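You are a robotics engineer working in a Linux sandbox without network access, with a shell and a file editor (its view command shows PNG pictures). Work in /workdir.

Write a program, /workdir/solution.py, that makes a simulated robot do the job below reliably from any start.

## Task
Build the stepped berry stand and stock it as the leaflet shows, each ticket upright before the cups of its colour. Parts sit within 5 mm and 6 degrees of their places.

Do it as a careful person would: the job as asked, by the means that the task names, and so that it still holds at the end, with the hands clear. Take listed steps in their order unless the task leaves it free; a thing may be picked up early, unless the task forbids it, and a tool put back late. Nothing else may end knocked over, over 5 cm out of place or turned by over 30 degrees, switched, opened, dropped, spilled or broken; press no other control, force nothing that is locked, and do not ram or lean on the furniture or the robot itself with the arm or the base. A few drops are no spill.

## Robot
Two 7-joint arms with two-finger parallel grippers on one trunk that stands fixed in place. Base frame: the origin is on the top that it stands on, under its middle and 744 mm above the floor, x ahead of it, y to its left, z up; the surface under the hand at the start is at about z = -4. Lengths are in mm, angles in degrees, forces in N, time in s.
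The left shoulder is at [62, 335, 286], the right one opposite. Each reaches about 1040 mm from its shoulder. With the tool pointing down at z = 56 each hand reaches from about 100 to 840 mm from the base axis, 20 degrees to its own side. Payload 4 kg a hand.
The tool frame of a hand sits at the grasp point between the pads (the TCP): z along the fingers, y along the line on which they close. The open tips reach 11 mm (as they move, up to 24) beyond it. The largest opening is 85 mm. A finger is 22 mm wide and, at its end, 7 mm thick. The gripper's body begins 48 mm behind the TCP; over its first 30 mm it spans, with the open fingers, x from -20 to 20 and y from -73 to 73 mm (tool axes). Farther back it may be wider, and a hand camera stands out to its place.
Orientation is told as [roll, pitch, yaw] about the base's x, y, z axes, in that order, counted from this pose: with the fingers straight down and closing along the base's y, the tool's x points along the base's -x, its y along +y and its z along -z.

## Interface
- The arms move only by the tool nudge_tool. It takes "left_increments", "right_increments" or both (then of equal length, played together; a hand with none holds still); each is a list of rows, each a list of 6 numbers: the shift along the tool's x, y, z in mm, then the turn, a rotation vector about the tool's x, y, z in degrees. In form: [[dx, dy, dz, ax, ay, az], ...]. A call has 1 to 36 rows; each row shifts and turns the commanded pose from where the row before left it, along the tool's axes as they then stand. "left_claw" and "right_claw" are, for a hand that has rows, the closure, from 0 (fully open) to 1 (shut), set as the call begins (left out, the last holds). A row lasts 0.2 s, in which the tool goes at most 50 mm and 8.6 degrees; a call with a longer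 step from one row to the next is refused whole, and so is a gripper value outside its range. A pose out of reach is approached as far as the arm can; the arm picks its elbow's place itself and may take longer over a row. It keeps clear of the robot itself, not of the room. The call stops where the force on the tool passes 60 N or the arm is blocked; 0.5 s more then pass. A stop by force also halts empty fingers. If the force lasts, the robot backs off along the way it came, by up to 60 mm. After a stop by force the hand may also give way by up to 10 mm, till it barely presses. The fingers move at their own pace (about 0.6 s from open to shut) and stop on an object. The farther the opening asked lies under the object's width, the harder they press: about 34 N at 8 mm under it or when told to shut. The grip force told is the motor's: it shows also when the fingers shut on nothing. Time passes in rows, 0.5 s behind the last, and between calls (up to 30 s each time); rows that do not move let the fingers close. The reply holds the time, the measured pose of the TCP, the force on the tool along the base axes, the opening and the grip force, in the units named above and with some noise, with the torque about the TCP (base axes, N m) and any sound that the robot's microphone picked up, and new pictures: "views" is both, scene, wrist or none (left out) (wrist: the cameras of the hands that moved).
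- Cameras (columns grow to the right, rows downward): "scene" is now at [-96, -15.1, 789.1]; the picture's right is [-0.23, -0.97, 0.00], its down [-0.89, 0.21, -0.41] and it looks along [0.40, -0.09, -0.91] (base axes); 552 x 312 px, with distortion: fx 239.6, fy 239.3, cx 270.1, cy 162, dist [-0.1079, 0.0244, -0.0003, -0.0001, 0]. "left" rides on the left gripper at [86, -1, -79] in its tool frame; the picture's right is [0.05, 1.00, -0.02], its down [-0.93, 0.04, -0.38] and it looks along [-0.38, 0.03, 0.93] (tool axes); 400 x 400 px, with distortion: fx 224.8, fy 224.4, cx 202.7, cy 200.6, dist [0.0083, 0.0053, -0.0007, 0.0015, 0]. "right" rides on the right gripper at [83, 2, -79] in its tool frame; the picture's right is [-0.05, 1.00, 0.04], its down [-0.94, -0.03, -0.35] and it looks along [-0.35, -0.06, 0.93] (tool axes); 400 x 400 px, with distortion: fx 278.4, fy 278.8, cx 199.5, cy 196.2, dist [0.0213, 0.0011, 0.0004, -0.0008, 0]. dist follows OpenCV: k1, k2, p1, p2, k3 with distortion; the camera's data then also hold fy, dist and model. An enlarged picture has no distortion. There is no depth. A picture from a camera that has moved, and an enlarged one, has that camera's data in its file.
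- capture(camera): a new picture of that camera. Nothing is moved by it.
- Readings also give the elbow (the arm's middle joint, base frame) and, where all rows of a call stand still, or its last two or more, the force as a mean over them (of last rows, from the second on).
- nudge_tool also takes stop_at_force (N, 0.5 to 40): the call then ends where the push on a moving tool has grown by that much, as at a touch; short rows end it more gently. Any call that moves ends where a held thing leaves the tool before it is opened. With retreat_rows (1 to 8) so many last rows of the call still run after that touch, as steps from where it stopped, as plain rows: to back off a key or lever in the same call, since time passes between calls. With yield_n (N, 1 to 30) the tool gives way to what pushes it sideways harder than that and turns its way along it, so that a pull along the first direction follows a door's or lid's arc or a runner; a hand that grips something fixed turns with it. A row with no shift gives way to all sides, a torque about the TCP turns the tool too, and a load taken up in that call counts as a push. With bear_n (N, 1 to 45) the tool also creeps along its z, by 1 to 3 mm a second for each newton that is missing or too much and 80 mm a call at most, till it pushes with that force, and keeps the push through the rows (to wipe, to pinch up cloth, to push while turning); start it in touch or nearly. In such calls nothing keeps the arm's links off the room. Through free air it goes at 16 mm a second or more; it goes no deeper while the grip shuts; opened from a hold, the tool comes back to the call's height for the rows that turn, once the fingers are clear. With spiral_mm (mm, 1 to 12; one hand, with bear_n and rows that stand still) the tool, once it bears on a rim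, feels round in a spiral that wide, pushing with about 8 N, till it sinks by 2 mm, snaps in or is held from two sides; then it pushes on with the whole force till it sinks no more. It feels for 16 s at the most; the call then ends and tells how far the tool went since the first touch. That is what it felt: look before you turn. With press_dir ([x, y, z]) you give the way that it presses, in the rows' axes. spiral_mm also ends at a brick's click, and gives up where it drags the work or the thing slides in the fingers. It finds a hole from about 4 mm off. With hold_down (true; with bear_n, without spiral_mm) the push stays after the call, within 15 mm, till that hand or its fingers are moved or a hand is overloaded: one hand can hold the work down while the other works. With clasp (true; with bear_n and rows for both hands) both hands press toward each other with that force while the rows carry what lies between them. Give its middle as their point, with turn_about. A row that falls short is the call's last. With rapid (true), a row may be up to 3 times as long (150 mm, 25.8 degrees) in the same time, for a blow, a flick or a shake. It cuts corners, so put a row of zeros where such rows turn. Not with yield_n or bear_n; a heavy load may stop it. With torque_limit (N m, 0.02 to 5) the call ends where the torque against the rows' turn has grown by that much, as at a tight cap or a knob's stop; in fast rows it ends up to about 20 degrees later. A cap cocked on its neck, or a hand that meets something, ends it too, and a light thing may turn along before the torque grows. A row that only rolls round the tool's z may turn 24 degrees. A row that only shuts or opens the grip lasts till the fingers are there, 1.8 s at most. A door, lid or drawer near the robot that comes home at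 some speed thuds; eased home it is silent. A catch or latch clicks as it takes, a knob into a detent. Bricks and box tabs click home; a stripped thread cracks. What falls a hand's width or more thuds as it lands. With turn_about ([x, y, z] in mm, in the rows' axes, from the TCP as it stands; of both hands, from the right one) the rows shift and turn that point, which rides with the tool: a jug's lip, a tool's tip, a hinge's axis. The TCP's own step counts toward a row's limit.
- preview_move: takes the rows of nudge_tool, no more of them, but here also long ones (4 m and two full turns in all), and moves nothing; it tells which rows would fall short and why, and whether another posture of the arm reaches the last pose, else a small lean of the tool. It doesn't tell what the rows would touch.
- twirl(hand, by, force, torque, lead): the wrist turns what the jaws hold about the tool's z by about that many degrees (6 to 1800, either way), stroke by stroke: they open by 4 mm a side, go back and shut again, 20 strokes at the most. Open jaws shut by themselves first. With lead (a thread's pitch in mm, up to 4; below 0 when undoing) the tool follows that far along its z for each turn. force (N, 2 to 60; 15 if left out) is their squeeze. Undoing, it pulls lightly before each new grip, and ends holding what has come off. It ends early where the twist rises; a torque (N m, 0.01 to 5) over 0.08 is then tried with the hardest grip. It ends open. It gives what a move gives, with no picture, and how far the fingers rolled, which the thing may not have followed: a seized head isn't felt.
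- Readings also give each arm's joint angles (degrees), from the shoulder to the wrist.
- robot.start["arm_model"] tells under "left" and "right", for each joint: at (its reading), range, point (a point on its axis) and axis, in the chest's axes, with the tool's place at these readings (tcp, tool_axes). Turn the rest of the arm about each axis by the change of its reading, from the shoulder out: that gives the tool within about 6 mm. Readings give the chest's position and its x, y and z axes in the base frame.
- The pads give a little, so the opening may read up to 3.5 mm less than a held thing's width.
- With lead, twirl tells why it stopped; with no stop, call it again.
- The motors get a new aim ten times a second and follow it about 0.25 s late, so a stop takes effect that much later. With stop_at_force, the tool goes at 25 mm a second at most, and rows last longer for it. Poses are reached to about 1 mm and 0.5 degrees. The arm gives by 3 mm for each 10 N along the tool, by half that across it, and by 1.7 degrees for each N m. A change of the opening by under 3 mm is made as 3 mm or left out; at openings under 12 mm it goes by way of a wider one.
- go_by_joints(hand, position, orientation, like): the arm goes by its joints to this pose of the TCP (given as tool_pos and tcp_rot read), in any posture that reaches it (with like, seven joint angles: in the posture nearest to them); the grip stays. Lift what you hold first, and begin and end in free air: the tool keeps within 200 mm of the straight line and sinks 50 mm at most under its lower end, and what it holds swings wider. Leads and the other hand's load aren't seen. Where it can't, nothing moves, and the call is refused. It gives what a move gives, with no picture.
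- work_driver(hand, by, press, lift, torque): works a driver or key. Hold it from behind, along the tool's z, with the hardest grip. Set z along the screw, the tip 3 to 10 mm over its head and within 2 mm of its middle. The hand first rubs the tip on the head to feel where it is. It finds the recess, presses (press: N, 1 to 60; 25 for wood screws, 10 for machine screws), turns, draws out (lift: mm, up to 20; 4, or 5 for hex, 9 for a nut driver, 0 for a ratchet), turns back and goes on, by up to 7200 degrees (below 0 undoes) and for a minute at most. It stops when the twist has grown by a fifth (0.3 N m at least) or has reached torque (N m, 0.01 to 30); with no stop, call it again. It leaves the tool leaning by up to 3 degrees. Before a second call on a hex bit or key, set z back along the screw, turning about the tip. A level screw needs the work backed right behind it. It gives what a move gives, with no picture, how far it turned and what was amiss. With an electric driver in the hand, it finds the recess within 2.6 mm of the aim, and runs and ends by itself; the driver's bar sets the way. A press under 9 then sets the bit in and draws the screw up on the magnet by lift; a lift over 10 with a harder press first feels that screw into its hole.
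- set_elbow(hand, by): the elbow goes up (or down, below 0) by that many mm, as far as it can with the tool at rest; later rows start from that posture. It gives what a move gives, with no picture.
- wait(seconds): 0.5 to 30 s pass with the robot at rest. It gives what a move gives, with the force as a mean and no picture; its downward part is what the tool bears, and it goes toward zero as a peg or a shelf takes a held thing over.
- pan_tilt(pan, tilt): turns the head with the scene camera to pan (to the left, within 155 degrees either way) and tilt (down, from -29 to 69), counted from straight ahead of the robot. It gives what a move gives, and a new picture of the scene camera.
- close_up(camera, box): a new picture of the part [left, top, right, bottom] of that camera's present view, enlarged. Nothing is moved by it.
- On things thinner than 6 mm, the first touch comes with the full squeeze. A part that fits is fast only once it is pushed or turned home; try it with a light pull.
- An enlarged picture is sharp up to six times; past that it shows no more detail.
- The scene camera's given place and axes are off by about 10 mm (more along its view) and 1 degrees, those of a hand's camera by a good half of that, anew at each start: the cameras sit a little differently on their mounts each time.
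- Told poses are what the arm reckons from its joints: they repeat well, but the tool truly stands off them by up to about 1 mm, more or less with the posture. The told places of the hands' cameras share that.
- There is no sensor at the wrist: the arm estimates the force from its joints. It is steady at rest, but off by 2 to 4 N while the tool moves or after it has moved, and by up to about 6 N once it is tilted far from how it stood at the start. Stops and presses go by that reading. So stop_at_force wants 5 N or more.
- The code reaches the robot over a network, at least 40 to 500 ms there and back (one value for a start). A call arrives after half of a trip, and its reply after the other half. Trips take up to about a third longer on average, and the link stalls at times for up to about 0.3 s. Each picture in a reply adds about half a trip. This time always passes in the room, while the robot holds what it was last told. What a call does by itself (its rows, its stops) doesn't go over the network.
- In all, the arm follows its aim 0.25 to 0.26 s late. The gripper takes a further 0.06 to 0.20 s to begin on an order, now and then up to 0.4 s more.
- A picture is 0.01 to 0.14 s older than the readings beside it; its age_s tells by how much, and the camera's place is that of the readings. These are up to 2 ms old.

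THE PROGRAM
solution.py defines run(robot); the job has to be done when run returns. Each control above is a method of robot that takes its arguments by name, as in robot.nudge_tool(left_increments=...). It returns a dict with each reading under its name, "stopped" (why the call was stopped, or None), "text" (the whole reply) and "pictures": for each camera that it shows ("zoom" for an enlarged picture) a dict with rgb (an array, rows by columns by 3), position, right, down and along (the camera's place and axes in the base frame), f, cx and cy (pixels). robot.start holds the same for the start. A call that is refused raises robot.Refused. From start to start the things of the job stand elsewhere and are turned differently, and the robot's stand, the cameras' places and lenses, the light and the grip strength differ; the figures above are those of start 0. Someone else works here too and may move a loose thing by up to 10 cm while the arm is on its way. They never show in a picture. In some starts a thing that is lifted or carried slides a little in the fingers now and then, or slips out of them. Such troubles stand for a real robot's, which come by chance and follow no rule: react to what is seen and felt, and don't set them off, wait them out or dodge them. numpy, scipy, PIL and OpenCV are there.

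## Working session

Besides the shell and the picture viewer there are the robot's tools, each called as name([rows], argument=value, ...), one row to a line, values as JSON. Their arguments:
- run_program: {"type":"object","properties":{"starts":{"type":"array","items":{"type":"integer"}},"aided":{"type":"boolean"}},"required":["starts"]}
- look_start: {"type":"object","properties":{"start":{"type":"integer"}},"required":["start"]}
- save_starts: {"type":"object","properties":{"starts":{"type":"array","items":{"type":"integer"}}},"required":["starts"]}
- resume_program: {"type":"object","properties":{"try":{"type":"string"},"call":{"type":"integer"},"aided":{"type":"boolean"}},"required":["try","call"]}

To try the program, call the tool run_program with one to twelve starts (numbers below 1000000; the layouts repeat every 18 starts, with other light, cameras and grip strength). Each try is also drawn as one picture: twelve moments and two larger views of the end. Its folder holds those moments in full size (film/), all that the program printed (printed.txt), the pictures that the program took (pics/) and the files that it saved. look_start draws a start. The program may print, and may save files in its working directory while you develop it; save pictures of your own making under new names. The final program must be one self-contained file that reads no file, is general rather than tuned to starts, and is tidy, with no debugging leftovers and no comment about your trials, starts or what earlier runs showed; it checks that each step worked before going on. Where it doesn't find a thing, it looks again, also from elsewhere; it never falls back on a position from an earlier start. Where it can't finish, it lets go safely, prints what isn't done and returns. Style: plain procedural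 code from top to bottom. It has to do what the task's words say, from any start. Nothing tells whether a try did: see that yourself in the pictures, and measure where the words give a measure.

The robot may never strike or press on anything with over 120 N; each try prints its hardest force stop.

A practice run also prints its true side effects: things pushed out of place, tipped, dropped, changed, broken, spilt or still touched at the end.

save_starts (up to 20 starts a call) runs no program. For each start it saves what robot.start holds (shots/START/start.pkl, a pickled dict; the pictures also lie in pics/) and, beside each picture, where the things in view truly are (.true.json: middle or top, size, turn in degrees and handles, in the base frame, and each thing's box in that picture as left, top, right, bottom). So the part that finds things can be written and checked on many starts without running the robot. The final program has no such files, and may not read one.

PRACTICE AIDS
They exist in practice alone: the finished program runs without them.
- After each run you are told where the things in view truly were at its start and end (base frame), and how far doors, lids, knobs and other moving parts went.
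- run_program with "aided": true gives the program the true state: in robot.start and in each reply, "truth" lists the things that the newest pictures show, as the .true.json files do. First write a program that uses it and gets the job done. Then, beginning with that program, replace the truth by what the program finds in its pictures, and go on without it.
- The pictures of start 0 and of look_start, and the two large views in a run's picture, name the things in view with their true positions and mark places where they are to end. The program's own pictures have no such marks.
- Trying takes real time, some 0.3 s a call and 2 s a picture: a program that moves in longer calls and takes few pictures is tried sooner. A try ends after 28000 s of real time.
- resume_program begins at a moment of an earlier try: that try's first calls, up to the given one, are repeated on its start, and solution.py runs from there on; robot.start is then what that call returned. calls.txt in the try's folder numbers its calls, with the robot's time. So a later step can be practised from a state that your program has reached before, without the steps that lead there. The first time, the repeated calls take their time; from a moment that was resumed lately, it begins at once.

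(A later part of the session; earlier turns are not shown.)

View /workdir/pics/c.png

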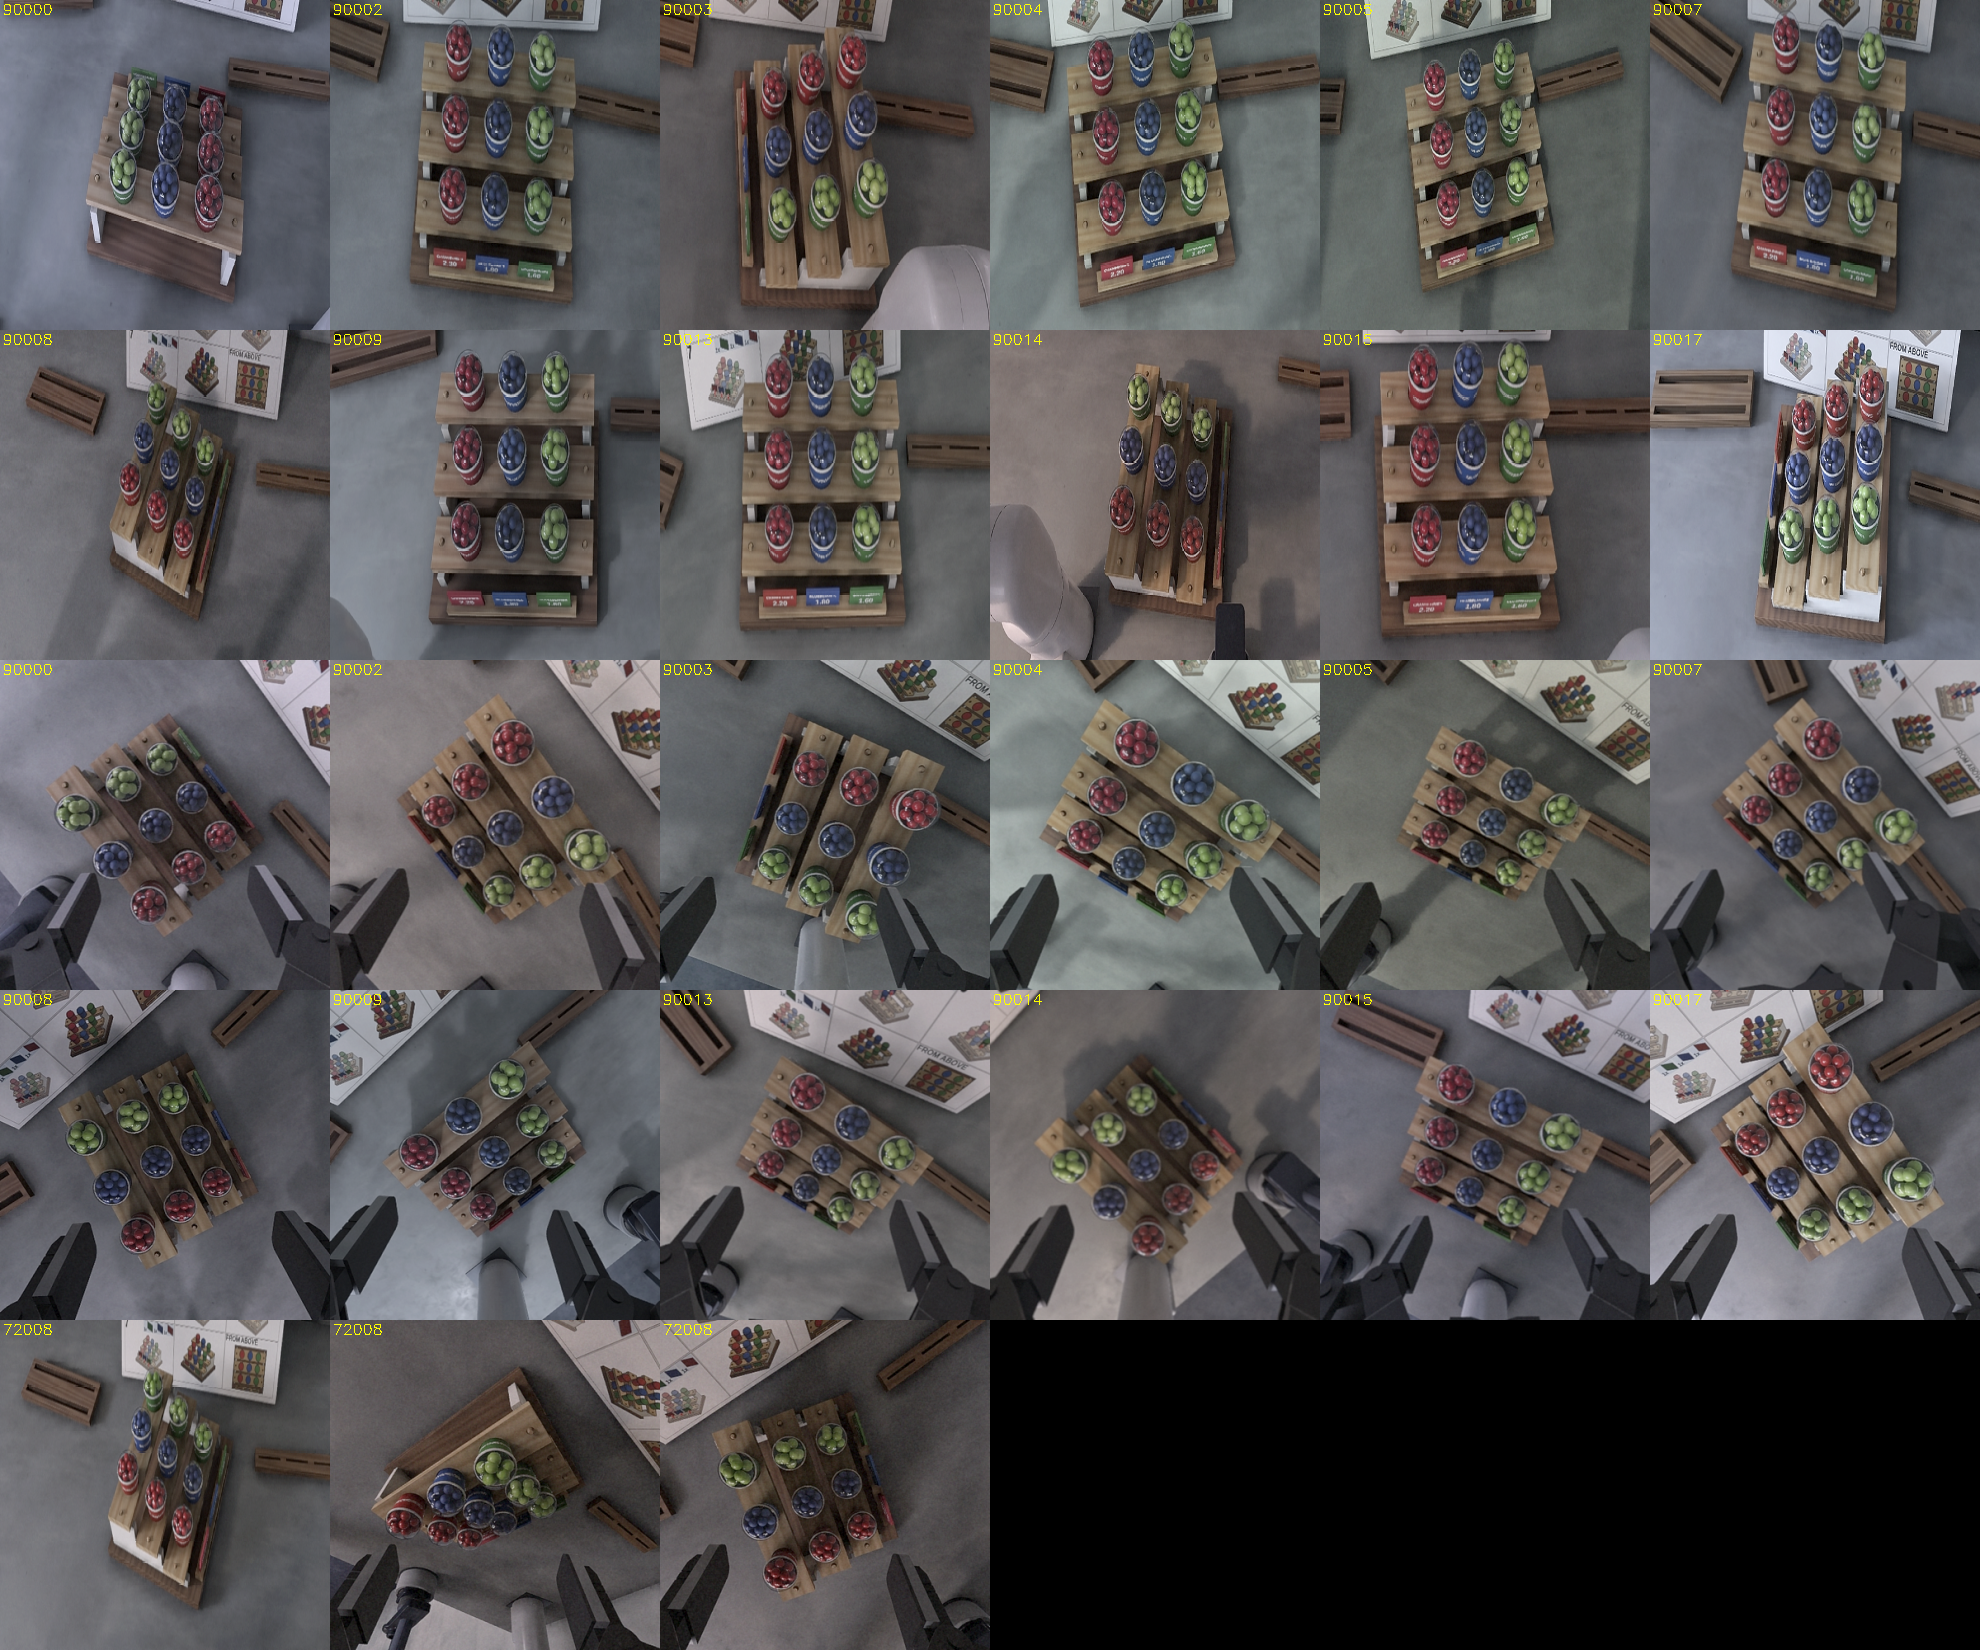

